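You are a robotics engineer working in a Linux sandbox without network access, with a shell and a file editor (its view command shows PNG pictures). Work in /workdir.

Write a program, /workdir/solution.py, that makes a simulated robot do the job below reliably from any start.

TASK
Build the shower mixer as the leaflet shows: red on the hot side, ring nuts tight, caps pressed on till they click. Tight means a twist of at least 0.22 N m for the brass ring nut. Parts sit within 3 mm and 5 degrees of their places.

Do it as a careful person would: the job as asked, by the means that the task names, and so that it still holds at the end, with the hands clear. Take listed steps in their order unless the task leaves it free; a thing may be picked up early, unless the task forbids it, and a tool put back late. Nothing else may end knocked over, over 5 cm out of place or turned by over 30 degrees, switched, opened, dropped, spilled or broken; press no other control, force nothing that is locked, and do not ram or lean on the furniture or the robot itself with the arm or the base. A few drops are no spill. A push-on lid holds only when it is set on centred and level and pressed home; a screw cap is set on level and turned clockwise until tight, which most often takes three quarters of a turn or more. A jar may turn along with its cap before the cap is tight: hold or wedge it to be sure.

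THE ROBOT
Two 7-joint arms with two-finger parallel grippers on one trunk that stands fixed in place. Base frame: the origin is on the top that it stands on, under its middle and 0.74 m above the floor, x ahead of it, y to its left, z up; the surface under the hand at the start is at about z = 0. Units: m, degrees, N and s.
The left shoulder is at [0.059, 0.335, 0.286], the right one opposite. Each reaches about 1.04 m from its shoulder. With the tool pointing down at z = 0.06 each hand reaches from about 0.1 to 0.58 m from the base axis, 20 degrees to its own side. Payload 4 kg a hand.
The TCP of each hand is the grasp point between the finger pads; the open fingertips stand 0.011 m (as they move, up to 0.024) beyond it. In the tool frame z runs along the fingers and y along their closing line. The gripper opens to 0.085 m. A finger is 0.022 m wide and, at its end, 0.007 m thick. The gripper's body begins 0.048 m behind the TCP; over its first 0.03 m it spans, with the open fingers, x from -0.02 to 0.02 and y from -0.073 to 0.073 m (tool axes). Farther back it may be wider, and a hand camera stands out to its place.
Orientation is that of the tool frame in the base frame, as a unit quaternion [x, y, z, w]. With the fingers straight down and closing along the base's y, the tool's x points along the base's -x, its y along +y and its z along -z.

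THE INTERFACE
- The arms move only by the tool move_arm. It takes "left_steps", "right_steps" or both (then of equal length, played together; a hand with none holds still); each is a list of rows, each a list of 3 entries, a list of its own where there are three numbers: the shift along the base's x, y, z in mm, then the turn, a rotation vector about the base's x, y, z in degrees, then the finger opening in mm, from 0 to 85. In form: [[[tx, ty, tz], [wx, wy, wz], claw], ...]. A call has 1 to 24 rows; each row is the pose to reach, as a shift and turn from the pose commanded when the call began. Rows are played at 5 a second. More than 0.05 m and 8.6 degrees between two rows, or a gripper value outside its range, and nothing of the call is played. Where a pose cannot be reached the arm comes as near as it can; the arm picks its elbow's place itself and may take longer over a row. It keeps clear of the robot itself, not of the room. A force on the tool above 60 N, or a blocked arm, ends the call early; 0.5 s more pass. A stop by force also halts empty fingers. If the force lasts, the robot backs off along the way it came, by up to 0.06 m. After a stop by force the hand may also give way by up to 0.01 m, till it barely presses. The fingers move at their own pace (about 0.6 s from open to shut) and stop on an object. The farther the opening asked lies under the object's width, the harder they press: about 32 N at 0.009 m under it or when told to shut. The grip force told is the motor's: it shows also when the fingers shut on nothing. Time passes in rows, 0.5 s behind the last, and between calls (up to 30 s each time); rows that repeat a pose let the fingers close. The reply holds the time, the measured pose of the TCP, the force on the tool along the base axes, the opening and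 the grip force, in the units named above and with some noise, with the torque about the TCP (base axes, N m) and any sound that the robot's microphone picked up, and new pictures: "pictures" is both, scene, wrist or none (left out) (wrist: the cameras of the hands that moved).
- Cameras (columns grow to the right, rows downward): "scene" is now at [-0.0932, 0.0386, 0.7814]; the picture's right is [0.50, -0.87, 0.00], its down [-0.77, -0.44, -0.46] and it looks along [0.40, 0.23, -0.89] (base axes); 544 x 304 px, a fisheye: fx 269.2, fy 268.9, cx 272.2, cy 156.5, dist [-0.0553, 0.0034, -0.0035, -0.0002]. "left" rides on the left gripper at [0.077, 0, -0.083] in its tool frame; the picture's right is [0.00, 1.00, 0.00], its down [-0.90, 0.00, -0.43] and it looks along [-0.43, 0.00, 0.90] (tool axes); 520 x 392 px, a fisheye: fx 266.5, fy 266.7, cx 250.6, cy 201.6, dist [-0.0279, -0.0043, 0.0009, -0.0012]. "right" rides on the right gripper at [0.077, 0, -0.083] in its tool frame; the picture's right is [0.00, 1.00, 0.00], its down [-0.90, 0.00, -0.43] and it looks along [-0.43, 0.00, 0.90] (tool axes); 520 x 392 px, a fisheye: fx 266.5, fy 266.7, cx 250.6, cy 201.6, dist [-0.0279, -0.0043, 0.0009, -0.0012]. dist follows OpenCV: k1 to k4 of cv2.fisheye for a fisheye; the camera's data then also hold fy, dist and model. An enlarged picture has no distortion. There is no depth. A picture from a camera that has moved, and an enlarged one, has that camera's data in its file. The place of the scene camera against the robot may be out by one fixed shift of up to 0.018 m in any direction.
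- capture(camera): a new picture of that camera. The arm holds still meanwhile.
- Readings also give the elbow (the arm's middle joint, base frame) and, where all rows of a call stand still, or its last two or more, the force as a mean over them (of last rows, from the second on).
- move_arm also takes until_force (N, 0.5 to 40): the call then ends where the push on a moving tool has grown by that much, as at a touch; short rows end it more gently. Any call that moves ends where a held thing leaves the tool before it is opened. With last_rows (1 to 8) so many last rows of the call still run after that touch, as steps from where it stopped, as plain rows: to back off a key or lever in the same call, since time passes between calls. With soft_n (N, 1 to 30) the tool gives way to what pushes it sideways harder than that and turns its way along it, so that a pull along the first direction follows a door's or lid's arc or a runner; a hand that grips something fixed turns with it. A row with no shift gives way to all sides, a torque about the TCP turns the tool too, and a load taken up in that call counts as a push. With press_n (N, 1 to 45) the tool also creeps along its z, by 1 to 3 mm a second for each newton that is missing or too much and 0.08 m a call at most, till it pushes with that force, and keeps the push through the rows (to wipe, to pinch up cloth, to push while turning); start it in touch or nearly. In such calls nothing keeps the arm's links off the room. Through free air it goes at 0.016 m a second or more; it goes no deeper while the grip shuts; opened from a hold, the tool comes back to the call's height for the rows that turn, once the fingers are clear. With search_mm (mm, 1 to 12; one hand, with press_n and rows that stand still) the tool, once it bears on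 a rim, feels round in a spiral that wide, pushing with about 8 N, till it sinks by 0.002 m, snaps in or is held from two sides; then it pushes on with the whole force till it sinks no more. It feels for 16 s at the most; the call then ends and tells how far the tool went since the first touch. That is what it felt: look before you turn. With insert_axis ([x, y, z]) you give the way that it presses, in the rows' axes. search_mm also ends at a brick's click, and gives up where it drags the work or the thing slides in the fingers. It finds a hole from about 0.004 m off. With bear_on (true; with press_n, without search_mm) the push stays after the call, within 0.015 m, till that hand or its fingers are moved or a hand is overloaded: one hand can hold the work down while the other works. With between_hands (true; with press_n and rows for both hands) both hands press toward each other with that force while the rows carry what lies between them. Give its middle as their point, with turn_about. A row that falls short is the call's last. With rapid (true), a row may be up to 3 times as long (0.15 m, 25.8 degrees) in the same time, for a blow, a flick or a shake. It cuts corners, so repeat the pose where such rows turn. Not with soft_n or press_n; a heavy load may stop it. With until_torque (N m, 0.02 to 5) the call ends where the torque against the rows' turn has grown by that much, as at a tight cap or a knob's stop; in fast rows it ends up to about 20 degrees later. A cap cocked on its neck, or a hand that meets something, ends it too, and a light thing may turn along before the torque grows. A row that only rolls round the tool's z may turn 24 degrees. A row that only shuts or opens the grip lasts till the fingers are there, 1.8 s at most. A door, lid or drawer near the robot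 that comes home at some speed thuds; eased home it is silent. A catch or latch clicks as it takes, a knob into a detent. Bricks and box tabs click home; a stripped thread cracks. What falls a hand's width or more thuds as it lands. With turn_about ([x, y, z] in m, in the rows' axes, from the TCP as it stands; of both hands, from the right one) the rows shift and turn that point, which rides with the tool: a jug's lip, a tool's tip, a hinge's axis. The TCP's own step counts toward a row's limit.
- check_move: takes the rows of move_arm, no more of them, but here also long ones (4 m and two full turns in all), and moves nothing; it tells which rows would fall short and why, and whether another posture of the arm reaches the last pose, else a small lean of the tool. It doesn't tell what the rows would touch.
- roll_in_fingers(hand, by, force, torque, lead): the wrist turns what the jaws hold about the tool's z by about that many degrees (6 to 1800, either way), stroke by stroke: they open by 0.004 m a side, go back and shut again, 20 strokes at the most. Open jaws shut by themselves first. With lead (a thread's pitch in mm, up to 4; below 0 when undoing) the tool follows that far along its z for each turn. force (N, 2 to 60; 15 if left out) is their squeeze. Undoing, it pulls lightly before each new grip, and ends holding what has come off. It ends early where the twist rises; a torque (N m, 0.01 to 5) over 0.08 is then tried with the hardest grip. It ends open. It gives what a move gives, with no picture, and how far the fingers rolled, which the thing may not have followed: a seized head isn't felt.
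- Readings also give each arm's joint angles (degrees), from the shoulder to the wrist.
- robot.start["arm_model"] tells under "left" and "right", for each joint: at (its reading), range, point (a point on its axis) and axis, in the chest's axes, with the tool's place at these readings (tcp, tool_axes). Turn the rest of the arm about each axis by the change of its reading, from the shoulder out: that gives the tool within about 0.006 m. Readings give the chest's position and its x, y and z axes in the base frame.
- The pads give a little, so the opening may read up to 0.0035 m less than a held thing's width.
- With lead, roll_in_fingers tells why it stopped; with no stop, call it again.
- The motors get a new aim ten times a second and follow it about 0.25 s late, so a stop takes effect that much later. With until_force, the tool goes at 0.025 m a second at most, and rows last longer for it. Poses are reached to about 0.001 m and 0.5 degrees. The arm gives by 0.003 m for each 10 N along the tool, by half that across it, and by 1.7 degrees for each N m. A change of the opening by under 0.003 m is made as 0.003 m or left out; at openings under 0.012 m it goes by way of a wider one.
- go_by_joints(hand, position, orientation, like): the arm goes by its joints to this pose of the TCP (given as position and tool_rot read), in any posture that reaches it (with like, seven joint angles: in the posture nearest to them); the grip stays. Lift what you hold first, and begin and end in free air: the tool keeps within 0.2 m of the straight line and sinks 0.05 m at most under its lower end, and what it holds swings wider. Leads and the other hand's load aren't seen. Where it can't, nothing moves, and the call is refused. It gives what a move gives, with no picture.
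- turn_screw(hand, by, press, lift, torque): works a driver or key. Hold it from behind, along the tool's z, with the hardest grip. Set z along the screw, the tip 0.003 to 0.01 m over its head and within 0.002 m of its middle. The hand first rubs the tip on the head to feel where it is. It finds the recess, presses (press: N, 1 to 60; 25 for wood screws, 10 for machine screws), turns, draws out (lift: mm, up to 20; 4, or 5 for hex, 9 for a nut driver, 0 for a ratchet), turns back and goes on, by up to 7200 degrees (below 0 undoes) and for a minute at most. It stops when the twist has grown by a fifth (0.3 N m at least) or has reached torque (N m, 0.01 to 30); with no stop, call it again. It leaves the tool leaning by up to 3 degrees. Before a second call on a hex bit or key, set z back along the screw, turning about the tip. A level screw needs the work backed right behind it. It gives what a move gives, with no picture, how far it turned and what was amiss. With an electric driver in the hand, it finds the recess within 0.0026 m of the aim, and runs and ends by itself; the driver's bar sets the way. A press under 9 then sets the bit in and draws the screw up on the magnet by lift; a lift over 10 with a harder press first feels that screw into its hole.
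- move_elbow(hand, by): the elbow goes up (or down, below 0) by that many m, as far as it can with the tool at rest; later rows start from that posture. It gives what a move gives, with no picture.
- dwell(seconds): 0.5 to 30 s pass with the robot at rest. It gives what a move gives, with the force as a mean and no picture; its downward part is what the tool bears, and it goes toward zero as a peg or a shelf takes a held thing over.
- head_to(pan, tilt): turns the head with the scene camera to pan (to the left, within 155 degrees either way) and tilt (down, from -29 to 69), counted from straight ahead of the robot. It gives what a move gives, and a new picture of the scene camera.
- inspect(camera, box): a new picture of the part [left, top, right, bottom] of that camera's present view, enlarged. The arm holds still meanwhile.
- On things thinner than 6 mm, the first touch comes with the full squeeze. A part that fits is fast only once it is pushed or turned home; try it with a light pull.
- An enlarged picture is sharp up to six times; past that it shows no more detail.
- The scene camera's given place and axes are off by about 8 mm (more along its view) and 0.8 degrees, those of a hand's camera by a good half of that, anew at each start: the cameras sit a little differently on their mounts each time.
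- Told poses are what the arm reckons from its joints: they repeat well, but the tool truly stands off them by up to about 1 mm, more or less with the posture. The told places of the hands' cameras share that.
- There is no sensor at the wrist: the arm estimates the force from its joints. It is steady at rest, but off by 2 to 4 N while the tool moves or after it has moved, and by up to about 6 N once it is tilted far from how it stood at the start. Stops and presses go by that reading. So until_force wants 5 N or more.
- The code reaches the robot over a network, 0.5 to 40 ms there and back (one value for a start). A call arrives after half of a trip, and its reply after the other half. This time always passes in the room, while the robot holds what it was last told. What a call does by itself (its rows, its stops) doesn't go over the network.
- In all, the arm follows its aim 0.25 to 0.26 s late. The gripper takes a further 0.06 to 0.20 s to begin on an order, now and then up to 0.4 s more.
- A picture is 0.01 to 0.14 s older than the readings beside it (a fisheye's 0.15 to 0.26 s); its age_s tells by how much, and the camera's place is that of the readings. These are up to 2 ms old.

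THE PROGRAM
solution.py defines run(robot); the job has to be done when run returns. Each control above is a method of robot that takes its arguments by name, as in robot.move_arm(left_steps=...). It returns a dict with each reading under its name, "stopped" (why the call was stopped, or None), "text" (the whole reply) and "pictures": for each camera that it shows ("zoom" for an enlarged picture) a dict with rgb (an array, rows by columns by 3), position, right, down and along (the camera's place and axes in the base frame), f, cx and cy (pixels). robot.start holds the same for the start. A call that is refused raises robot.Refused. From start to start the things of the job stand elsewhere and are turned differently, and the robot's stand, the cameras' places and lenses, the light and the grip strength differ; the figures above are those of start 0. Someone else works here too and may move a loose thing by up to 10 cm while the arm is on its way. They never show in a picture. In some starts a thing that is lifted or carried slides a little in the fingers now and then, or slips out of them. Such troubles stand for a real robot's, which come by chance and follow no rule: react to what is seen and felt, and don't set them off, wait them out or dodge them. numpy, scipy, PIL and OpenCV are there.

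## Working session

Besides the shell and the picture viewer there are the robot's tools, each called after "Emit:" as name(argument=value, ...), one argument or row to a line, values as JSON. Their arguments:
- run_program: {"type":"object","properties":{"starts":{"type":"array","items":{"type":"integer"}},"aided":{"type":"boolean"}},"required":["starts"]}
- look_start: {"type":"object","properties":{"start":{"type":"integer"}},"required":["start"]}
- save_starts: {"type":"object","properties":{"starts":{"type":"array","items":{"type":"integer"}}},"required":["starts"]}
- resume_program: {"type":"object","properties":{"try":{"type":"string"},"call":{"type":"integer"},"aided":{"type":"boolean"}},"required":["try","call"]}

Start 0 reads:
clock: 0.0
left_position: [0.4277, 0.5505, 0.2887]
left_tool_rot: [0.0, 1.0, 0.0, 0.0]
left_force: [-0.2, 0.4, -0.1]
left_ft_torque: [-0.08, 0.0, -0.01]
left_width: 0.0852
left_grasp_force: 0.2
left_joint angles: [-7.4, 18.9, 32.8, 89.7, -10.5, 74.6, -138.3]
left_elbow: [0.1969, 0.354, 0.6829]
right_position: [0.3739, 0.0408, 0.277]
right_tool_rot: [0.0, 1.0, 0.0, 0.0]
right_force: [-0.2, 0.1, -0.1]
right_ft_torque: [-0.01, -0.02, 0.0]
right_width: 0.0852
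right_grasp_force: 0.0
right_joint angles: [49.9, 25.5, 0.4, 79.0, -0.2, 75.5, 130.6]
right_elbow: [0.181, -0.1949, 0.6649]
chest position: [-0.0001, 0.0001, 0.2858]
chest axes: [[1.0, -0.0004, 0.0], [0.0004, 1.0, 0.0], [0.0, 0.0, 1.0]]
head pan, tilt: [30.0, 62.4]
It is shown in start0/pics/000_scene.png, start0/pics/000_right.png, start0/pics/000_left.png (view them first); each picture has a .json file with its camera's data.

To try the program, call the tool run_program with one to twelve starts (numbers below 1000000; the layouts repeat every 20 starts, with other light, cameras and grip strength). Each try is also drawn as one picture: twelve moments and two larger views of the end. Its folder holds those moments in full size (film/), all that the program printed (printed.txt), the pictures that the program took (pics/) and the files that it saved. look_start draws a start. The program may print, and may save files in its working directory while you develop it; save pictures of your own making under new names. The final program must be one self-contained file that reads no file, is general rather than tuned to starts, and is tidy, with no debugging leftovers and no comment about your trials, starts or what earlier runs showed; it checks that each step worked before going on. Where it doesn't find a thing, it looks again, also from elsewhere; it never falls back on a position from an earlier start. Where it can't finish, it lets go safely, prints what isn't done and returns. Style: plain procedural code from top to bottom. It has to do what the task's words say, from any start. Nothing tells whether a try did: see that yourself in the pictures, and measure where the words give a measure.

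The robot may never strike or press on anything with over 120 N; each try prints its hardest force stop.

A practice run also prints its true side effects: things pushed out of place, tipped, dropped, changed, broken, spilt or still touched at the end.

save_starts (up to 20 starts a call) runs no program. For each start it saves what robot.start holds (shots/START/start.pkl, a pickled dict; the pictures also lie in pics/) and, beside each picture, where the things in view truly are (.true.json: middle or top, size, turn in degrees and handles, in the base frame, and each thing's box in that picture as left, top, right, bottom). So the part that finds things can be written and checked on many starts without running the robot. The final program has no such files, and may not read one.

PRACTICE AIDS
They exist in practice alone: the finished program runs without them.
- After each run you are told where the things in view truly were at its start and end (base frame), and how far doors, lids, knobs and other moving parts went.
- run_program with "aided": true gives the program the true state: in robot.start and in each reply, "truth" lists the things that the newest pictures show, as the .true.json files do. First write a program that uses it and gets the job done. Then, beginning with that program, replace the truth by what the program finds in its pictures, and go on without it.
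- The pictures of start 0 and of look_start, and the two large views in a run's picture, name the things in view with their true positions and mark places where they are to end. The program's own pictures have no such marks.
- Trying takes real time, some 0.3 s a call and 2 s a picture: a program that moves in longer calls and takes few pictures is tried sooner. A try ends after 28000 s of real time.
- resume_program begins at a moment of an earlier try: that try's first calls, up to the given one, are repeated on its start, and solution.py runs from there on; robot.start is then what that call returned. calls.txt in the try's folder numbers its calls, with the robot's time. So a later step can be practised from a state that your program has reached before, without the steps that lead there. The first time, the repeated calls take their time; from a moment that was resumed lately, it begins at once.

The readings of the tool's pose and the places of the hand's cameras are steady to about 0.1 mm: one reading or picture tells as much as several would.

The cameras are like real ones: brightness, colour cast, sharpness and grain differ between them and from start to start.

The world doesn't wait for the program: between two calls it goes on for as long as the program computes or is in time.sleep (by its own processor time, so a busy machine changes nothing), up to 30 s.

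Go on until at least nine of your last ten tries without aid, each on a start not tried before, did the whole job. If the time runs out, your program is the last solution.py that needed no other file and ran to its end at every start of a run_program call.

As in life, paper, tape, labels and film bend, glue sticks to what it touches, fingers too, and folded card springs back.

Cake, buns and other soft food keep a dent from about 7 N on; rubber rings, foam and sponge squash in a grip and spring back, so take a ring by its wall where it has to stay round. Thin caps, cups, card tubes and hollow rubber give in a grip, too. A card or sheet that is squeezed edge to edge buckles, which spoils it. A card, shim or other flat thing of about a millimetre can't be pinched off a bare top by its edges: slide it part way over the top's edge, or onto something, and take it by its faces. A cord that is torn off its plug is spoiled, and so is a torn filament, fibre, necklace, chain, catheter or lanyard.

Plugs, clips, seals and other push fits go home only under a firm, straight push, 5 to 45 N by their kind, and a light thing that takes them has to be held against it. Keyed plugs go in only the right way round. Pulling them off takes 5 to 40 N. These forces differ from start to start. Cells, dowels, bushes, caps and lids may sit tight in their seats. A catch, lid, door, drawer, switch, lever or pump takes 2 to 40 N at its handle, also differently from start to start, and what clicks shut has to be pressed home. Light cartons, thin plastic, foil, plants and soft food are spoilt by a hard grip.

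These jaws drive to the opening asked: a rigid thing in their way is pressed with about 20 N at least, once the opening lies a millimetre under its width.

```bash
cd /workdir; ls -laR . | head -50; cat start0/pics/*.json; nproc; python3 -V
```

```text
.:
total 16
drwxr-xr-x  4 agent agent 4096 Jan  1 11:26 .
drwxr-xr-x 22 root  root  4096 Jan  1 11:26 ..
drwxr-xr-x  2 agent agent 4096 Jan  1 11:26 pics
drwxr-xr-x  3 agent agent 4096 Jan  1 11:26 start0

./pics:
total 8
drwxr-xr-x 2 agent agent 4096 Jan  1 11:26 .
drwxr-xr-x 4 agent agent 4096 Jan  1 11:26 ..

./start0:
total 12
drwxr-xr-x 3 agent agent 4096 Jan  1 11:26 .
drwxr-xr-x 4 agent agent 4096 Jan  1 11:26 ..
drwxr-xr-x 2 agent agent 4096 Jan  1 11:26 pics

./start0/pics:
total 992
drwxr-xr-x 2 agent agent   4096 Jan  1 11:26 .
drwxr-xr-x 3 agent agent   4096 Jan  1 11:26 ..
-rw-r--r-- 1 agent agent    273 Jan  1  1970 000_left.json
-rw-r--r-- 1 agent agent 335959 Jan  1  1970 000_left.png
-rw-r--r-- 1 agent agent    272 Jan  1  1970 000_right.json
-rw-r--r-- 1 agent agent 343606 Jan  1  1970 000_right.png
-rw-r--r-- 1 agent agent    275 Jan  1  1970 000_scene.json
-rw-r--r-- 1 agent agent 309330 Jan  1  1970 000_scene.png
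{"position": [0.3504, 0.5502, 0.3707], "right": [0.0023, 1.0, 0.0015], "down": [0.9028, -0.0028, 0.4301], "along": [0.4301, 0.0003, -0.9028], "f": 266.5, "cx": 250.6, "cy": 201.6, "fy": 266.7, "dist": [-0.0279, -0.0043, 0.0009, -0.0012], "model": "fisheye", "age_s": 0.218}{"position": [0.2963, 0.041, 0.3601], "right": [0.0022, 1.0, 0.0017], "down": [0.9026, -0.0027, 0.4304], "along": [0.4304, 0.0006, -0.9026], "f": 266.5, "cx": 250.6, "cy": 201.6, "fy": 266.7, "dist": [-0.0279, -0.0043, 0.0009, -0.0012], "model": "fisheye", "age_s": 0.234}{"position": [-0.0932, 0.0386, 0.7814], "right": [0.5001, -0.866, 0.0], "down": [-0.7672, -0.443, -0.4638], "along": [0.4017, 0.2319, -0.8859], "f": 269.2, "cx": 272.2, "cy": 156.5, "fy": 268.9, "dist": [-0.0553, 0.0034, -0.0035, -0.0002], "model": "fisheye", "age_s": 0.175}2
Python 3.13.15
```

View /workdir/start0/pics/000_scene.png

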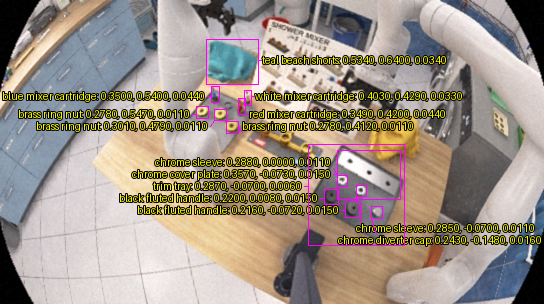

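View /workdir/start0/pics/000_right.png

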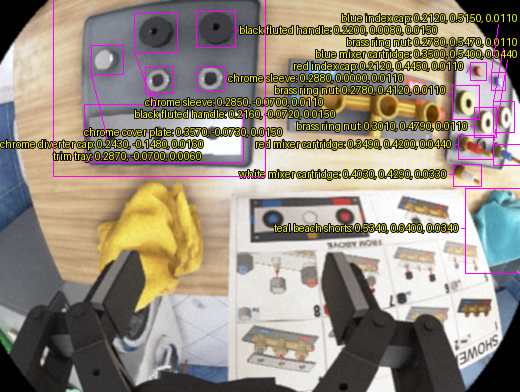

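View /workdir/start0/pics/000_left.png

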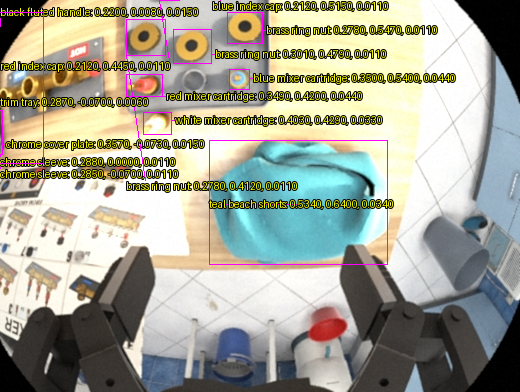

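Emit:
save_starts(
  starts=[0,1,2,3,4,5,6,7,8,9,10,11,12,13,14,15,16,17,18,19],
)

```text
shots/0: start.pkl, pics/000_scene.true.json, pics/000_right.true.json, pics/000_left.true.json
shots/1: start.pkl, pics/000_scene.true.json, pics/000_right.true.json, pics/000_left.true.json
shots/2: start.pkl, pics/000_scene.true.json, pics/000_right.true.json, pics/000_left.true.json
shots/3: start.pkl, pics/000_scene.true.json, pics/000_right.true.json, pics/000_left.true.json
shots/4: start.pkl, pics/000_scene.true.json, pics/000_right.true.json, pics/000_left.true.json
shots/5: start.pkl, pics/000_scene.true.json, pics/000_right.true.json, pics/000_left.true.json
shots/6: start.pkl, pics/000_scene.true.json, pics/000_right.true.json, pics/000_left.true.json
shots/7: start.pkl, pics/000_scene.true.json, pics/000_right.true.json, pics/000_left.true.json
shots/8: start.pkl, pics/000_scene.true.json, pics/000_right.true.json, pics/000_left.true.json
shots/9: start.pkl, pics/000_scene.true.json, pics/000_right.true.json, pics/000_left.true.json
shots/10: start.pkl, pics/000_scene.true.json, pics/000_right.true.json, pics/000_left.true.json
shots/11: start.pkl, pics/000_scene.true.json, pics/000_right.true.json, pics/000_left.true.json
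shots/12: start.pkl, pics/000_scene.true.json, pics/000_right.true.json, pics/000_left.true.json
shots/13: start.pkl, pics/000_scene.true.json, pics/000_right.true.json, pics/000_left.true.json
shots/14: start.pkl, pics/000_scene.true.json, pics/000_right.true.json, pics/000_left.true.json
shots/15: start.pkl, pics/000_scene.true.json, pics/000_right.true.json, pics/000_left.true.json
shots/16: start.pkl, pics/000_scene.true.json, pics/000_right.true.json, pics/000_left.true.json
shots/17: start.pkl, pics/000_scene.true.json, pics/000_right.true.json, pics/000_left.true.json
shots/18: start.pkl, pics/000_scene.true.json, pics/000_right.true.json, pics/000_left.true.json
shots/19: start.pkl, pics/000_scene.true.json, pics/000_right.true.json, pics/000_left.true.json
```

Emit:
look_start(
  start=1,
)

```text
clock: 0.0
left_position: [0.4249, 0.5524, 0.3437]
left_tool_rot: [0.0, 1.0, 0.0, 0.0]
left_force: [0.0, -0.1, 0.0]
left_ft_torque: [0.02, 0.01, -0.03]
left_width: 0.0853
left_grasp_force: 0.0
left_joint angles: [-7.8, 16.9, 33.1, 81.9, -9.2, 83.9, -139.2]
left_elbow: [0.1841, 0.3531, 0.687]
right_position: [0.376, -0.0007, 0.334]
right_tool_rot: [0.0, 1.0, 0.0, 0.0]
right_force: [-0.2, -0.1, -0.1]
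right_ft_torque: [0.02, -0.04, -0.01]
right_width: 0.0853
right_grasp_force: 0.1
right_joint angles: [46.5, 20.0, 0.8, 76.8, -0.3, 83.2, 134.3]
right_elbow: [0.1633, -0.2291, 0.681]
chest position: [-0.0001, 0.0001, 0.2858]
chest axes: [[1.0, -0.0004, 0.0], [0.0004, 1.0, 0.0], [0.0, 0.0, 1.0]]
head pan, tilt: [-7.8, 68.8]
pictures: runs/002_start1/pics/000_scene.png, runs/002_start1/pics/000_right.png, runs/002_start1/pics/000_left.png
```

```bash
cd /workdir; ls -R shots/0 runs; for c in scene left right; do python3 -c "
import json
d=json.load(open('shots/0/pics/000_$c.true.json'))
print(type(d))
for t in (d if isinstance(d,list) else d.items()): print(t)
"; done; python3 -c "
import pickle
d=pickle.load(open('shots/0/start.pkl','rb'))
for k,v in d.items():
    if k!='pictures': print(k,':',v)
for k,v in d['pictures'].items(): print(k,{a:(b if a!='rgb' else b.shape) for a,b in v.items()})
"
```

```text
runs:
002_start1

runs/002_start1:
pics

runs/002_start1/pics:
000_left.json
000_left.png
000_right.json
000_right.png
000_scene.json
000_scene.png

shots/0:
pics
start.pkl

shots/0/pics:
000_left.json
000_left.png
000_left.true.json
000_right.json
000_right.png
000_right.true.json
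000_scene.json
000_scene.png
000_scene.true.json
<class 'dict'>
('time_s', 0.0)
('things', [{'name': 'red mixer cartridge', 'centre': [0.349, 0.42, 0.044], 'size': [0.024, 0.024, 0.08], 'yaw': 75.0, 'tilt': 0, 'foot_top_z': [0.004, 0.085], 'box': [238, 98, 245, 114]}, {'name': 'white mixer cartridge', 'centre': [0.403, 0.429, 0.033], 'size': [0.024, 0.024, 0.066], 'yaw': -80.0, 'tilt': 0, 'foot_top_z': [0.0, 0.067], 'box': [244, 90, 251, 105]}, {'name': 'blue mixer cartridge', 'centre': [0.35, 0.54, 0.044], 'size': [0.024, 0.024, 0.08], 'yaw': -90.0, 'tilt': 0, 'foot_top_z': [0.004, 0.085], 'box': [211, 86, 219, 102]}, {'name': 'chrome cover plate', 'centre': [0.357, -0.073, 0.015], 'size': [0.224, 0.056, 0.008], 'yaw': -93.0, 'tilt': 0, 'foot_top_z': [0.011, 0.019], 'box': [337, 150, 400, 199]}, {'name': 'chrome sleeve', 'centre': [0.288, 0.0, 0.011], 'size': [0.03, 0.03, 0.014], 'yaw': -93.0, 'tilt': 0, 'foot_top_z': [0.004, 0.019], 'box': [337, 175, 347, 186]}, {'name': 'black fluted handle', 'centre': [0.22, 0.008, 0.015], 'size': [0.043, 0.043, 0.022], 'yaw': -93.0, 'tilt': 0, 'foot_top_z': [0.004, 0.026], 'box': [324, 189, 338, 204]}, {'name': 'chrome sleeve', 'centre': [0.285, -0.07, 0.011], 'size': [0.03, 0.03, 0.014], 'yaw': -93.0, 'tilt': 0, 'foot_top_z': [0.004, 0.019], 'box': [356, 185, 366, 196]}, {'name': 'black fluted handle', 'centre': [0.216, -0.072, 0.015], 'size': [0.043, 0.043, 0.022], 'yaw': -93.0, 'tilt': 0, 'foot_top_z': [0.004, 0.026], 'box': [345, 201, 360, 217]}, {'name': 'brass ring nut', 'centre': [0.278, 0.547, 0.011], 'size': [0.043, 0.043, 0.014], 'yaw': -90.0, 'tilt': 0, 'foot_top_z': [0.004, 0.018], 'box': [196, 106, 208, 118]}, {'name': 'brass ring nut', 'centre': [0.301, 0.479, 0.011], 'size': [0.043, 0.043, 0.014], 'yaw': 91.0, 'tilt':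 0, 'foot_top_z': [0.004, 0.018], 'box': [214, 109, 226, 120]}, {'name': 'brass ring nut', 'centre': [0.278, 0.412, 0.011], 'size': [0.043, 0.043, 0.014], 'yaw': -90.0, 'tilt': 0, 'foot_top_z': [0.004, 0.018], 'box': [226, 121, 238, 133]}, {'name': 'red index cap', 'centre': [0.212, 0.445, 0.011], 'size': [0.019, 0.019, 0.013], 'yaw': -90.0, 'tilt': 0, 'foot_top_z': [0.004, 0.017]}, {'name': 'blue index cap', 'centre': [0.212, 0.515, 0.011], 'size': [0.019, 0.019, 0.013], 'yaw': -90.0, 'tilt': 0, 'foot_top_z': [0.004, 0.017]}, {'name': 'chrome diverter cap', 'centre': [0.243, -0.148, 0.016], 'size': [0.03, 0.03, 0.024], 'yaw': -93.0, 'tilt': 0, 'foot_top_z': [0.004, 0.028], 'box': [371, 206, 382, 218]}, {'name': 'teal beach shorts', 'centre': [0.534, 0.64, 0.034], 'corners': [[0.496, 0.492, 0.002], [0.615, 0.517, 0.003], [0.589, 0.746, 0.001], [0.441, 0.715, 0.034]], 'top_z': 0.115, 'own_corners': [[0.489, 0.651, 0.001], [0.497, 0.522, 0.001], [0.602, 0.522, 0.006], [0.627, 0.671, 0.002]], 'lies_open': 0.18, 'neck': [0.554, 0.565, 0.001], 'box': [206, 39, 258, 84]}, {'name': 'trim tray', 'centre': [0.287, -0.07, 0.006], 'size': [0.26, 0.24, 0.012], 'yaw': -93.0, 'tilt': 0, 'foot_top_z': [0.0, 0.012], 'box': [308, 144, 404, 245]}])
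<class 'dict'>
('time_s', 0.0)
('things', [{'name': 'red mixer cartridge', 'centre': [0.349, 0.42, 0.044], 'size': [0.024, 0.024, 0.08], 'yaw': 75.0, 'tilt': 0, 'foot_top_z': [0.004, 0.085], 'box': [126, 74, 162, 96]}, {'name': 'white mixer cartridge', 'centre': [0.403, 0.429, 0.033], 'size': [0.024, 0.024, 0.066], 'yaw': -80.0, 'tilt': 0, 'foot_top_z': [0.0, 0.067], 'box': [143, 112, 171, 134]}, {'name': 'blue mixer cartridge', 'centre': [0.35, 0.54, 0.044], 'size': [0.024, 0.024, 0.08], 'yaw': -90.0, 'tilt': 0, 'foot_top_z': [0.004, 0.085], 'box': [229, 69, 249, 89]}, {'name': 'chrome cover plate', 'centre': [0.357, -0.073, 0.015], 'size': [0.224, 0.056, 0.008], 'yaw': -93.0, 'tilt': 0, 'foot_top_z': [0.011, 0.019], 'box': [-36, 110, 2, 154]}, {'name': 'chrome sleeve', 'centre': [0.288, 0.0, 0.011], 'size': [0.03, 0.03, 0.014], 'yaw': -93.0, 'tilt': 0, 'foot_top_z': [0.004, 0.019], 'box': [-24, 87, -8, 112]}, {'name': 'black fluted handle', 'centre': [0.22, 0.008, 0.015], 'size': [0.043, 0.043, 0.022], 'yaw': -93.0, 'tilt': 0, 'foot_top_z': [0.004, 0.026], 'box': [-21, 52, -2, 84]}, {'name': 'chrome sleeve', 'centre': [0.285, -0.07, 0.011], 'size': [0.03, 0.03, 0.014], 'yaw': -93.0, 'tilt': 0, 'foot_top_z': [0.004, 0.019], 'box': [-29, 98, -22, 113]}, {'name': 'black fluted handle', 'centre': [0.216, -0.072, 0.015], 'size': [0.043, 0.043, 0.022], 'yaw': -93.0, 'tilt': 0, 'foot_top_z': [0.004, 0.026]}, {'name': 'brass ring nut', 'centre': [0.278, 0.547, 0.011], 'size': [0.043, 0.043, 0.014], 'yaw': -90.0, 'tilt': 0, 'foot_top_z': [0.004, 0.018], 'box': [227, 12, 262, 43]}, {'name': 'brass ring nut', 'centre': [0.301, 0.479, 0.011], 'size': [0.043, 0.043, 0.014], 'yaw': 91.0, 'tilt': 0, 'foot_top_z': [0.004, 0.018], 'box': [173, 29, 211, 63]}, {'name': 'brass ring nut',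 'centre': [0.278, 0.412, 0.011], 'size': [0.043, 0.043, 0.014], 'yaw': -90.0, 'tilt': 0, 'foot_top_z': [0.004, 0.018], 'box': [126, 19, 165, 55]}, {'name': 'red index cap', 'centre': [0.212, 0.445, 0.011], 'size': [0.019, 0.019, 0.013], 'yaw': -90.0, 'tilt': 0, 'foot_top_z': [0.004, 0.017], 'box': [159, -17, 179, 0]}, {'name': 'blue index cap', 'centre': [0.212, 0.515, 0.011], 'size': [0.019, 0.019, 0.013], 'yaw': -90.0, 'tilt': 0, 'foot_top_z': [0.004, 0.017], 'box': [212, -22, 228, -6]}, {'name': 'chrome diverter cap', 'centre': [0.243, -0.148, 0.016], 'size': [0.03, 0.03, 0.024], 'yaw': -93.0, 'tilt': 0, 'foot_top_z': [0.004, 0.028]}, {'name': 'teal beach shorts', 'centre': [0.534, 0.64, 0.034], 'corners': [[0.496, 0.492, 0.002], [0.615, 0.517, 0.003], [0.589, 0.746, 0.001], [0.441, 0.715, 0.034]], 'top_z': 0.115, 'own_corners': [[0.489, 0.651, 0.001], [0.497, 0.522, 0.001], [0.602, 0.522, 0.006], [0.627, 0.671, 0.002]], 'lies_open': 0.18, 'neck': [0.554, 0.565, 0.001], 'box': [209, 140, 387, 264]}, {'name': 'trim tray', 'centre': [0.287, -0.07, 0.006], 'size': [0.26, 0.24, 0.012], 'yaw': -93.0, 'tilt': 0, 'foot_top_z': [0.0, 0.012], 'box': [-36, 12, 43, 163]}])
<class 'dict'>
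('time_s', 0.0)
('things', [{'name': 'red mixer cartridge', 'centre': [0.349, 0.42, 0.044], 'size': [0.024, 0.024, 0.08], 'yaw': 75.0, 'tilt': 0, 'foot_top_z': [0.004, 0.085], 'box': [458, 135, 493, 159]}, {'name': 'white mixer cartridge', 'centre': [0.403, 0.429, 0.033], 'size': [0.024, 0.024, 0.066], 'yaw': -80.0, 'tilt': 0, 'foot_top_z': [0.0, 0.067], 'box': [453, 164, 481, 186]}, {'name': 'blue mixer cartridge', 'centre': [0.35, 0.54, 0.044], 'size': [0.024, 0.024, 0.08], 'yaw': -90.0, 'tilt': 0, 'foot_top_z': [0.004, 0.085], 'box': [493, 144, 522, 165]}, {'name': 'chrome cover plate', 'centre': [0.357, -0.073, 0.015], 'size': [0.224, 0.056, 0.008], 'yaw': -93.0, 'tilt': 0, 'foot_top_z': [0.011, 0.019], 'box': [84, 104, 243, 162]}, {'name': 'chrome sleeve', 'centre': [0.288, 0.0, 0.011], 'size': [0.03, 0.03, 0.014], 'yaw': -93.0, 'tilt': 0, 'foot_top_z': [0.004, 0.019], 'box': [197, 67, 224, 91]}, {'name': 'black fluted handle', 'centre': [0.22, 0.008, 0.015], 'size': [0.043, 0.043, 0.022], 'yaw': -93.0, 'tilt': 0, 'foot_top_z': [0.004, 0.026], 'box': [196, 11, 235, 47]}, {'name': 'chrome sleeve', 'centre': [0.285, -0.07, 0.011], 'size': [0.03, 0.03, 0.014], 'yaw': -93.0, 'tilt': 0, 'foot_top_z': [0.004, 0.019], 'box': [145, 67, 173, 93]}, {'name': 'black fluted handle', 'centre': [0.216, -0.072, 0.015], 'size': [0.043, 0.043, 0.022], 'yaw': -93.0, 'tilt': 0, 'foot_top_z': [0.004, 0.026], 'box': [134, 13, 177, 52]}, {'name': 'brass ring nut', 'centre': [0.278, 0.547, 0.011], 'size': [0.043, 0.043, 0.014], 'yaw': -90.0, 'tilt': 0, 'foot_top_z': [0.004, 0.018], 'box': [493, 101, 514, 132]}, {'name': 'brass ring nut', 'centre': [0.301, 0.479, 0.011], 'size': [0.043, 0.043, 0.014], 'yaw': 91.0, 'tilt': 0, 'foot_top_z': [0.004, 0.018], 'box': [474, 107, 496, 137]}, {'name':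 'brass ring nut', 'centre': [0.278, 0.412, 0.011], 'size': [0.043, 0.043, 0.014], 'yaw': -90.0, 'tilt': 0, 'foot_top_z': [0.004, 0.018], 'box': [452, 85, 479, 119]}, {'name': 'red index cap', 'centre': [0.212, 0.445, 0.011], 'size': [0.019, 0.019, 0.013], 'yaw': -90.0, 'tilt': 0, 'foot_top_z': [0.004, 0.017], 'box': [470, 62, 486, 80]}, {'name': 'blue index cap', 'centre': [0.212, 0.515, 0.011], 'size': [0.019, 0.019, 0.013], 'yaw': -90.0, 'tilt': 0, 'foot_top_z': [0.004, 0.017], 'box': [491, 72, 505, 90]}, {'name': 'chrome diverter cap', 'centre': [0.243, -0.148, 0.016], 'size': [0.03, 0.03, 0.024], 'yaw': -93.0, 'tilt': 0, 'foot_top_z': [0.004, 0.028], 'box': [91, 45, 123, 74]}, {'name': 'teal beach shorts', 'centre': [0.534, 0.64, 0.034], 'corners': [[0.496, 0.492, 0.002], [0.615, 0.517, 0.003], [0.589, 0.746, 0.001], [0.441, 0.715, 0.034]], 'top_z': 0.115, 'own_corners': [[0.489, 0.651, 0.001], [0.497, 0.522, 0.001], [0.602, 0.522, 0.006], [0.627, 0.671, 0.002]], 'lies_open': 0.18, 'neck': [0.554, 0.565, 0.001], 'box': [465, 188, 538, 273]}, {'name': 'trim tray', 'centre': [0.287, -0.07, 0.006], 'size': [0.26, 0.24, 0.012], 'yaw': -93.0, 'tilt': 0, 'foot_top_z': [0.0, 0.012], 'box': [53, -11, 265, 176]}])
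stopped : None
text : clock: 0.0
left_position: [0.4277, 0.5505, 0.2887]
left_tool_rot: [0.0, 1.0, 0.0, 0.0]
left_force: [-0.2, 0.4, -0.1]
left_ft_torque: [-0.08, 0.0, -0.01]
left_width: 0.0852
left_grasp_force: 0.2
left_joint angles: [-7.4, 18.9, 32.8, 89.7, -10.5, 74.6, -138.3]
left_elbow: [0.1969, 0.354, 0.6829]
right_position: [0.3739, 0.0408, 0.277]
right_tool_rot: [0.0, 1.0, 0.0, 0.0]
right_force: [-0.2, 0.1, -0.1]
right_ft_torque: [-0.01, -0.02, 0.0]
right_width: 0.0852
right_grasp_force: 0.0
right_joint angles: [49.9, 25.5, 0.4, 79.0, -0.2, 75.5, 130.6]
right_elbow: [0.181, -0.1949, 0.6649]
chest position: [-0.0001, 0.0001, 0.2858]
chest axes: [[1.0, -0.0004, 0.0], [0.0004, 1.0, 0.0], [0.0, 0.0, 1.0]]
head pan, tilt: [30.0, 62.4]
clock : 0.0
left_position : [0.4277, 0.5505, 0.2887]
left_tool_rot : [0.0, 1.0, 0.0, 0.0]
left_force : [-0.2, 0.4, -0.1]
left_ft_torque : [-0.08, 0.0, -0.01]
left_width : 0.0852
left_grasp_force : 0.2
left_joint angles : [-7.4, 18.9, 32.8, 89.7, -10.5, 74.6, -138.3]
left_elbow : [0.1969, 0.354, 0.6829]
right_position : [0.3739, 0.0408, 0.277]
right_tool_rot : [0.0, 1.0, 0.0, 0.0]
right_force : [-0.2, 0.1, -0.1]
right_ft_torque : [-0.01, -0.02, 0.0]
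right_width : 0.0852
right_grasp_force : 0.0
right_joint angles : [49.9, 25.5, 0.4, 79.0, -0.2, 75.5, 130.6]
right_elbow : [0.181, -0.1949, 0.6649]
chest position : [-0.0001, 0.0001, 0.2858]
chest axes : [[1.0, -0.0004, 0.0], [0.0004, 1.0, 0.0], [0.0, 0.0, 1.0]]
head pan, tilt : [30.0, 62.4]
arm_model : {'left': {'at': [-7.42, 18.86, 32.85, 89.67, -10.47, 74.59, -138.34], 'range': [[-175.0, 175.0], [-126.0, 126.0], [-175.0, 175.0], [2.0, 145.0], [-175.0, 175.0], [-117.0, 117.0], [-175.0, 175.0]], 'point': [[0.06, 0.33, -0.1283], [0.0593, 0.3353, 0.0], [0.1259, 0.3504, 0.1991], [0.1973, 0.3543, 0.3971], [0.3513, 0.483, 0.3405], [0.4277, 0.5507, 0.3123], [0.4278, 0.5506, 0.1448]], 'axis': [[0.0, 0.0, -1.0], [-0.1291, 0.9916, 0.0], [0.3206, 0.0417, 0.9463], [-0.6174, 0.7668, 0.1753], [0.7201, 0.6407, -0.2662], [-0.6647, 0.7471, 0.0002], [-0.0005, -0.0002, -1.0]], 'slides': [False, False, False, False, False, False, False], 'tcp': [0.4277, 0.5505, 0.0028], 'tool_axes': [[-1.0, 0.0001, 0.0005], [0.0001, 1.0, -0.0002], [-0.0005, -0.0002, -1.0]]}, 'right': {'at': [49.85, 25.54, 0.42, 78.98, -0.2, 75.45, 130.57], 'range': [[-175.0, 175.0], [-126.0, 126.0], [-175.0, 175.0], [2.0, 145.0], [-175.0, 175.0], [-117.0, 117.0], [-175.0, 175.0]], 'point': [[0.06, -0.33, -0.1283], [0.0641, -0.3335, 0.0], [0.1275, -0.2682, 0.1899], [0.1811, -0.1948, 0.3797], [0.3075, -0.0374, 0.3274], [0.374, 0.0407, 0.3008], [0.3739, 0.0408, 0.1334]], 'axis': [[0.0, 0.0, 1.0], [-0.7644, 0.6447, 0.0], [-0.278, -0.3296, -0.9023], [-0.7601, 0.6498, -0.0032], [-0.6296, -0.7353, 0.2507], [-0.7596, 0.6504, 0.0002], [-0.0002, -0.0005, 1.0]], 'slides': [False, False, False, False, False, False, False], 'tcp': [0.374, 0.0409, -0.0087], 'tool_axes': [[-1.0, 0.0002, -0.0001], [0.0002, 1.0, 0.0005], [0.0002, 0.0005,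 -1.0]]}}
scene {'position': array([-0.0932,  0.0386,  0.7814]), 'right': array([ 0.5001, -0.866 ,  0.    ]), 'down': array([-0.7672, -0.443 , -0.4638]), 'along': array([ 0.4017,  0.2319, -0.8859]), 'f': 269.2, 'cx': 272.2, 'cy': 156.5, 'fy': 268.9, 'dist': array([-0.0553,  0.0034, -0.0035, -0.0002]), 'model': 'fisheye', 'age_s': 0.175, 'rgb': (304, 544, 3)}
right {'position': array([0.2963, 0.041 , 0.3601]), 'right': array([0.0022, 1.    , 0.0017]), 'down': array([ 0.9026, -0.0027,  0.4304]), 'along': array([ 4.304e-01,  6.000e-04, -9.026e-01]), 'f': 266.5, 'cx': 250.6, 'cy': 201.6, 'fy': 266.7, 'dist': array([-0.0279, -0.0043,  0.0009, -0.0012]), 'model': 'fisheye', 'age_s': 0.234, 'rgb': (392, 520, 3)}
left {'position': array([0.3504, 0.5502, 0.3707]), 'right': array([0.0023, 1.    , 0.0015]), 'down': array([ 0.9028, -0.0028,  0.4301]), 'along': array([ 4.301e-01,  3.000e-04, -9.028e-01]), 'f': 266.5, 'cx': 250.6, 'cy': 201.6, 'fy': 266.7, 'dist': array([-0.0279, -0.0043,  0.0009, -0.0012]), 'model': 'fisheye', 'age_s': 0.218, 'rgb': (392, 520, 3)}
```

View /workdir/runs/002_start1/pics/000_scene.png

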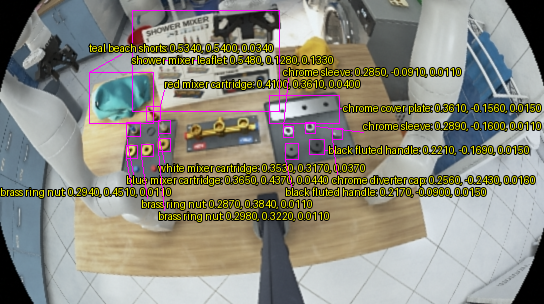

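```bash
cd /workdir; python3 -c "
import json,pickle
for s in range(20):
    seen={}
    for c in ['scene','left','right']:
        d=json.load(open(f'shots/{s}/pics/000_{c}.true.json'))
        for t in d['things']:
            seen[(t['name'],tuple(t['centre']))]=t
    st=pickle.load(open(f'shots/{s}/start.pkl','rb'))
    print('---',s,st['left_position'],st['right_position'],st['head pan, tilt'], [k for k in d if k not in('things','time_s')])
    for k,t in sorted(seen.items()):
        print('   ',t['name'],t['centre'],t.get('yaw'),t.get('tilt') or '',t.get('size') if s<2 else '',{a:b for a,b in t.items() if a not in ('name','centre','yaw','tilt','size','box','foot_top_z','corners','own_corners','neck','lies_open','top_z')} or '')
" | head -230
```

```text
--- 0 [0.4277, 0.5505, 0.2887] [0.3739, 0.0408, 0.277] [30.0, 62.4] []
    black fluted handle [0.216, -0.072, 0.015] -93.0  [0.043, 0.043, 0.022] 
    black fluted handle [0.22, 0.008, 0.015] -93.0  [0.043, 0.043, 0.022] 
    blue index cap [0.212, 0.515, 0.011] -90.0  [0.019, 0.019, 0.013] 
    blue mixer cartridge [0.35, 0.54, 0.044] -90.0  [0.024, 0.024, 0.08] 
    brass ring nut [0.278, 0.412, 0.011] -90.0  [0.043, 0.043, 0.014] 
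    brass ring nut [0.278, 0.547, 0.011] -90.0  [0.043, 0.043, 0.014] 
    brass ring nut [0.301, 0.479, 0.011] 91.0  [0.043, 0.043, 0.014] 
    chrome cover plate [0.357, -0.073, 0.015] -93.0  [0.224, 0.056, 0.008] 
    chrome diverter cap [0.243, -0.148, 0.016] -93.0  [0.03, 0.03, 0.024] 
    chrome sleeve [0.285, -0.07, 0.011] -93.0  [0.03, 0.03, 0.014] 
    chrome sleeve [0.288, 0.0, 0.011] -93.0  [0.03, 0.03, 0.014] 
    red index cap [0.212, 0.445, 0.011] -90.0  [0.019, 0.019, 0.013] 
    red mixer cartridge [0.349, 0.42, 0.044] 75.0  [0.024, 0.024, 0.08] 
    teal beach shorts [0.534, 0.64, 0.034] None  None 
    trim tray [0.287, -0.07, 0.006] -93.0  [0.26, 0.24, 0.012] 
    white mixer cartridge [0.403, 0.429, 0.033] -80.0  [0.024, 0.024, 0.066] 
--- 1 [0.4249, 0.5524, 0.3437] [0.376, -0.0007, 0.334] [-7.8, 68.8] []
    black fluted handle [0.217, -0.09, 0.015] -87.0  [0.043, 0.043, 0.022] 
    black fluted handle [0.221, -0.169, 0.015] -87.0  [0.043, 0.043, 0.022] 
    blue index cap [0.225, 0.425, 0.011] -96.0  [0.019, 0.019, 0.013] 
    blue mixer cartridge [0.365, 0.437, 0.044] -96.0  [0.024, 0.024, 0.08] 
    brass ring nut [0.287, 0.384, 0.011] -96.0  [0.043, 0.043, 0.014] 
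    brass ring nut [0.294, 0.451, 0.011] -96.0  [0.043, 0.043, 0.014] 
    brass ring nut [0.298, 0.322, 0.011] 160.0  [0.043, 0.043, 0.014] 
    chrome cover plate [0.361, -0.156, 0.015] -87.0  [0.224, 0.056, 0.008] 
    chrome diverter cap [0.256, -0.243, 0.016] -87.0  [0.03, 0.03, 0.024] 
    chrome sleeve [0.285, -0.091, 0.011] -87.0  [0.03, 0.03, 0.014] 
    chrome sleeve [0.289, -0.16, 0.011] -87.0  [0.03, 0.03, 0.014] 
    red index cap [0.218, 0.356, 0.011] -96.0  [0.019, 0.019, 0.013] 
    red mixer cartridge [0.41, 0.361, 0.04] 6.0  [0.024, 0.024, 0.08] 
    shower mixer leaflet [0.548, 0.128, 0.133] -89.0  [0.42, 0.193, 0.265] 
    teal beach shorts [0.534, 0.54, 0.034] None  None 
    white mixer cartridge [0.353, 0.317, 0.037] -96.0  [0.024, 0.024, 0.066] 
--- 2 [0.4644, 0.5916, 0.2797] [0.3751, 0.0235, 0.3097] [39.8, 57.9] []
    black fluted handle [0.207, -0.08, 0.015] -87.0   
    black fluted handle [0.211, -0.16, 0.015] -87.0   
    blue index cap [0.212, 0.415, 0.011] -90.0   
    blue mixer cartridge [0.35, 0.44, 0.044] -90.0   
    brass ring nut [0.278, 0.312, 0.011] -90.0   
    brass ring nut [0.278, 0.38, 0.011] -90.0   
    brass ring nut [0.278, 0.447, 0.011] -90.0   
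    chrome cover plate [0.35, -0.149, 0.015] -87.0   
    chrome diverter cap [0.244, -0.234, 0.016] -87.0   
    chrome sleeve [0.275, -0.082, 0.011] -87.0   
    chrome sleeve [0.278, -0.152, 0.011] -87.0   
    red index cap [0.212, 0.345, 0.011] -90.0   
    red mixer cartridge [0.35, 0.38, 0.044] -90.0   
    shower mixer leaflet [0.553, 0.14, 0.133] -89.0   
    teal beach shorts [0.534, 0.54, 0.034] None   
    white mixer cartridge [0.405, 0.355, 0.033] 18.0   
--- 3 [0.3897, 0.4266, 0.3138] [0.3751, 0.0251, 0.3539] [22.5, 44.9] []
    black fluted handle [0.215, -0.161, 0.015] -93.0   
    black fluted handle [0.22, -0.081, 0.015] -93.0   
    blue index cap [0.212, 0.415, 0.011] -90.0   
    blue mixer cartridge [0.35, 0.44, 0.044] -90.0   
    brass ring nut [0.278, 0.312, 0.011] -90.0   
    brass ring nut [0.278, 0.38, 0.011] -90.0   
    brass ring nut [0.278, 0.447, 0.011] -90.0   
    cartridge tray [0.28, 0.38, 0.006] -90.0   
    chrome cover plate [0.355, -0.164, 0.015] -93.0   
    chrome diverter cap [0.241, -0.238, 0.016] -93.0   
    chrome sleeve [0.283, -0.16, 0.011] -93.0   
    chrome sleeve [0.287, -0.09, 0.011] -93.0   
    red index cap [0.212, 0.345, 0.011] -90.0   
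    red mixer cartridge [0.35, 0.38, 0.044] -90.0   
    shower mixer leaflet [0.54, 0.108, 0.133] -88.0   
    white mixer cartridge [0.407, 0.341, 0.033] -179.0   
--- 4 [0.4959, 0.536, 0.2918] [0.3766, 0.0061, 0.3312] [3.5, 58.1] []
    black fluted handle [0.21, -0.099, 0.015] -83.0   
    black fluted handle [0.22, -0.178, 0.015] -83.0   
    blue index cap [0.237, 0.447, 0.011] -94.0   
    blue mixer cartridge [0.377, 0.462, 0.044] -94.0   
    brass ring nut [0.301, 0.407, 0.011] -94.0   
    brass ring nut [0.306, 0.474, 0.011] -94.0   
    brass ring nut [0.329, 0.334, 0.011] -6.0   
    chrome cover plate [0.358, -0.156, 0.015] -83.0   
    chrome diverter cap [0.259, -0.249, 0.016] -83.0   
    chrome sleeve [0.278, -0.095, 0.011] -83.0   
    chrome sleeve [0.287, -0.165, 0.011] -83.0   
    red index cap [0.232, 0.377, 0.011] -94.0   
    red mixer cartridge [0.373, 0.402, 0.044] -94.0   
    shower mixer leaflet [0.54, 0.099, 0.133] -90.0   
    teal beach shorts [0.534, 0.54, 0.034] None   
    white mixer cartridge [0.398, 0.254, 0.033] 148.0   
--- 5 [0.3734, 0.5411, 0.3427] [0.3736, 0.0448, 0.3218] [27.0, 42.9] []
    black fluted handle [0.212, -0.155, 0.015] -94.0   
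    black fluted handle [0.217, -0.076, 0.015] -94.0   
    blue index cap [0.206, 0.442, 0.011] -92.0   
    blue mixer cartridge [0.344, 0.462, 0.044] -92.0   
    brass ring nut [0.268, 0.337, 0.011] -92.0   
    brass ring nut [0.27, 0.405, 0.011] -92.0   
    brass ring nut [0.273, 0.472, 0.011] -92.0   
    chrome cover plate [0.352, -0.159, 0.015] -94.0   
    chrome diverter cap [0.237, -0.232, 0.016] -94.0   
    chrome sleeve [0.28, -0.155, 0.011] -94.0   
    chrome sleeve [0.284, -0.085, 0.011] -94.0   
    red index cap [0.203, 0.372, 0.011] -92.0   
    red mixer cartridge [0.342, 0.402, 0.044] -92.0   
    shower mixer body [0.31, 0.12, 0.029] -90.0   
    shower mixer leaflet [0.544, 0.126, 0.133] -89.0   
    white mixer cartridge [0.407, 0.296, 0.033] -104.0   
--- 6 [0.4759, 0.5597, 0.3212] [0.4506, 0.0903, 0.2796] [2.9, 64.1] []
    black fluted handle [0.207, 0.0, 0.015] -84.0   
    black fluted handle [0.214, -0.079, 0.015] -84.0   
    blue index cap [0.212, 0.515, 0.011] -90.0   
    blue mixer cartridge [0.35, 0.54, 0.044] -90.0   
    brass ring nut [0.278, 0.412, 0.011] -90.0   
    brass ring nut [0.278, 0.48, 0.011] -90.0   
    brass ring nut [0.278, 0.547, 0.011] -90.0   
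    chrome cover plate [0.353, -0.061, 0.015] -84.0   
    chrome diverter cap [0.251, -0.151, 0.016] -84.0   
    chrome sleeve [0.281, -0.068, 0.011] -84.0   
    chrome sleeve [0.286, 0.024, 0.011] 112.0   
    red index cap [0.212, 0.445, 0.011] -90.0   
    red mixer cartridge [0.35, 0.48, 0.044] -90.0   
    shower mixer leaflet [0.547, 0.232, 0.133] -88.0   
    teal beach shorts [0.534, 0.64, 0.034] None   
    white mixer cartridge [0.408, 0.384, 0.033] -105.0   
--- 7 [0.3878, 0.5487, 0.3046] [0.3765, -0.0016, 0.3512] [22.8, 68.8] []
    black fluted handle [0.205, -0.168, 0.015] -94.0   
    black fluted handle [0.211, -0.089, 0.015] -94.0   
    blue index cap [0.212, 0.415, 0.011] -90.0   
    blue mixer cartridge [0.35, 0.44, 0.044] -90.0   
    brass ring nut [0.278, 0.312, 0.011] -90.0   
    brass ring nut [0.278, 0.38, 0.011] -90.0   
    brass ring nut [0.278, 0.447, 0.011] -90.0   
    chrome cover plate [0.345, -0.174, 0.015] -94.0   
    chrome diverter cap [0.229, -0.245, 0.016] -94.0   
    chrome sleeve [0.273, -0.168, 0.011] -94.0   
    chrome sleeve [0.278, -0.099, 0.011] -94.0   
    red index cap [0.212, 0.345, 0.011] -90.0   
    red mixer cartridge [0.35, 0.38, 0.044] -90.0   
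    shower mixer leaflet [0.553, 0.124, 0.133] -90.0   
    teal beach shorts [0.534, 0.54, 0.034] None   
    white mixer cartridge [0.403, 0.344, 0.033] -16.0   
--- 8 [0.4781, 0.5429, 0.271] [0.3754, 0.0222, 0.2891] [18.2, 55.3] []
    black fluted handle [0.217, -0.066, 0.015] -92.0   
    black fluted handle [0.22, 0.014, 0.015] -92.0   
    blue index cap [0.212, 0.515, 0.011] -90.0   
    blue mixer cartridge [0.35, 0.54, 0.044] -90.0   
    brass ring nut [0.278, 0.48, 0.011] -90.0   
    brass ring nut [0.278, 0.547, 0.011] -90.0   
    brass ring nut [0.307, 0.414, 0.011] -42.0   
    chrome cover plate [0.357, -0.067, 0.015] -92.0   
    chrome diverter cap [0.243, -0.142, 0.016] -92.0   
    chrome sleeve [0.285, -0.064, 0.011] -92.0   
    chrome sleeve [0.287, 0.032, 0.011] -115.0   
    red index cap [0.212, 0.445, 0.011] -90.0   
    red mixer cartridge [0.409, 0.492, 0.04] -168.0   
    teal beach shorts [0.534, 0.64, 0.034] None   
    trim tray [0.287, -0.064, 0.006] -92.0   
    white mixer cartridge [0.41, 0.394, 0.033] 45.0   
--- 9 [0.3593, 0.5141, 0.3334] [0.3723, 0.0537, 0.2898] [-18.2, 68.8] []
    black fluted handle [0.21, -0.093, 0.015] -86.0   
    black fluted handle [0.215, -0.173, 0.015] -86.0   
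    blue index cap [0.212, 0.415, 0.011] -90.0   
    blue mixer cartridge [0.35, 0.44, 0.044] -90.0   
    brass ring nut [0.278, 0.312, 0.011] -90.0   
    brass ring nut [0.278, 0.38, 0.011] -90.0   
    brass ring nut [0.278, 0.447, 0.011] -90.0   
    chrome cover plate [0.355, -0.159, 0.015] -86.0   
    chrome diverter cap [0.251, -0.246, 0.016] -86.0   
    chrome sleeve [0.278, -0.094, 0.011] -86.0   
    chrome sleeve [0.283, -0.164, 0.011] -86.0   
    red index cap [0.212, 0.345, 0.011] -90.0   
    red mixer cartridge [0.402, 0.334, 0.04] 63.0   
    shower mixer body [0.31, 0.12, 0.029] -90.0   
    shower mixer leaflet [0.552, 0.097, 0.133] -91.0   
    white mixer cartridge [0.35, 0.32, 0.037] -90.0   
--- 10 [0.5073, 0.595, 0.2622] [0.3761, 0.0067, 0.3258] [20.1, 68.8] []
    black fluted handle [0.21, -0.158, 0.015] -95.0   
    black fluted handle [0.217, -0.079, 0.015] -95.0   
    blue index cap [0.212, 0.415, 0.011] -90.0   
    blue mixer cartridge [0.35, 0.44, 0.044] -90.0   
    brass ring nut [0.278, 0.312, 0.011] -90.0   
    brass ring nut [0.278, 0.38, 0.011] -90.0   
    brass ring nut [0.278, 0.447, 0.011] -90.0   
    chrome cover plate [0.35, -0.165, 0.015] -95.0   
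    chrome diverter cap [0.234, -0.236, 0.016] -95.0   
    chrome sleeve [0.279, -0.159, 0.011] -95.0   
    chrome sleeve [0.284, -0.089, 0.011] -95.0   
    red index cap [0.212, 0.345, 0.011] -90.0   
    red mixer cartridge [0.41, 0.245, 0.04] -178.0   
    shower mixer leaflet [0.554, 0.123, 0.133] -89.0   
    teal beach shorts [0.534, 0.541, 0.034] None   
    white mixer cartridge [0.35, 0.32, 0.037] -90.0   
--- 11 [0.4647, 0.5323, 0.3215] [0.3721, 0.0586, 0.3292] [38.4, 68.8] []
    black fluted handle [0.16, -0.125, 0.015] -90.0   
    black fluted handle [0.16, -0.045, 0.015] -90.0   
    blue index cap [0.162, 0.465, 0.011] -90.0   
    blue mixer cartridge [0.3, 0.49, 0.044] -90.0   
    brass ring nut [0.228, 0.362, 0.011] -90.0   
    brass ring nut [0.228, 0.43, 0.011] -90.0   
    brass ring nut [0.228, 0.497, 0.011] -90.0   
    chrome cover plate [0.3, -0.12, 0.015] -90.0   
    chrome diverter cap [0.19, -0.2, 0.016] -90.0   
    chrome sleeve [0.228, -0.12, 0.011] -90.0   
    chrome sleeve [0.351, 0.026, 0.007] 104.0   
    red index cap [0.162, 0.395, 0.011] -90.0   
    red mixer cartridge [0.342, 0.299, 0.04] -46.0   
    shower mixer leaflet [0.49, 0.188, 0.133] -88.0   
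    teal beach shorts [0.484, 0.591, 0.034] None   
    white mixer cartridge [0.3, 0.37, 0.037] -90.0   
--- 12 [0.3863, 0.5044, 0.3109] [0.3756, 0.0213, 0.2586] [-13.9, 65.1] []
    black fluted handle [0.21, -0.175, 0.015] -90.0   
    black fluted handle [0.21, -0.095, 0.015] -90.0   
    blue index cap [0.219, 0.412, 0.011] -94.0   
    blue mixer cartridge [0.358, 0.428, 0.044] -94.0   
    brass ring nut [0.278, 0.305, 0.011] -94.0   
    brass ring nut [0.282, 0.372, 0.011] -94.0   
    brass ring nut [0.287, 0.44, 0.011] -94.0   
    chrome cover plate [0.35, -0.17, 0.015] -90.0   
    chrome diverter cap [0.24, -0.25, 0.016] -90.0   
    chrome sleeve [0.278, -0.17, 0.011] -90.0   
    chrome sleeve [0.278, -0.1, 0.011] -90.0   
    red index cap [0.214, 0.342, 0.011] -94.0   
    red mixer cartridge [0.409, 0.355, 0.04] -66.0   
    shower mixer body [0.31, 0.12, 0.029] -90.0   
    shower mixer leaflet [0.535, 0.102, 0.133] -90.0   
    white mixer cartridge [0.35, 0.308, 0.037] -94.0   
--- 13 [0.3935, 0.5168, 0.3131] [0.375, 0.0254, 0.3459] [8.2, 58.7] []
    black fluted handle [0.22, -0.17, 0.015] -93.0   
    black fluted handle [0.223, -0.09, 0.015] -93.0   
    blue index cap [0.212, 0.415, 0.011] -90.0   
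    blue mixer cartridge [0.35, 0.44, 0.044] -90.0   
    brass ring nut [0.278, 0.38, 0.011] -90.0   
    brass ring nut [0.278, 0.447, 0.011] -90.0   
    brass ring nut [0.396, 0.25, 0.007] -90.0   
    chrome cover plate [0.36, -0.171, 0.015] -93.0   Exception ignored on flushing sys.stdout:
BrokenPipeError: [Errno 32] Broken pipe
```

```bash
cd /workdir; mkdir -p v; python3 -c "
import pickle,numpy as np
from PIL import Image
for part in range(2):
    ims=[]
    for s in range(part*10,part*10+10):
        st=pickle.load(open(f'shots/{s}/start.pkl','rb'))
        ims.append(st['pictures']['scene']['rgb'])
    ims+= [np.zeros_like(ims[0])]*2
    rows=[np.hstack(ims[i:i+3]) for i in range(0,12,3)]
    Image.fromarray(np.vstack(rows)).save(f'v/scenes{part}.png')
"
```

```text
(no output)
```

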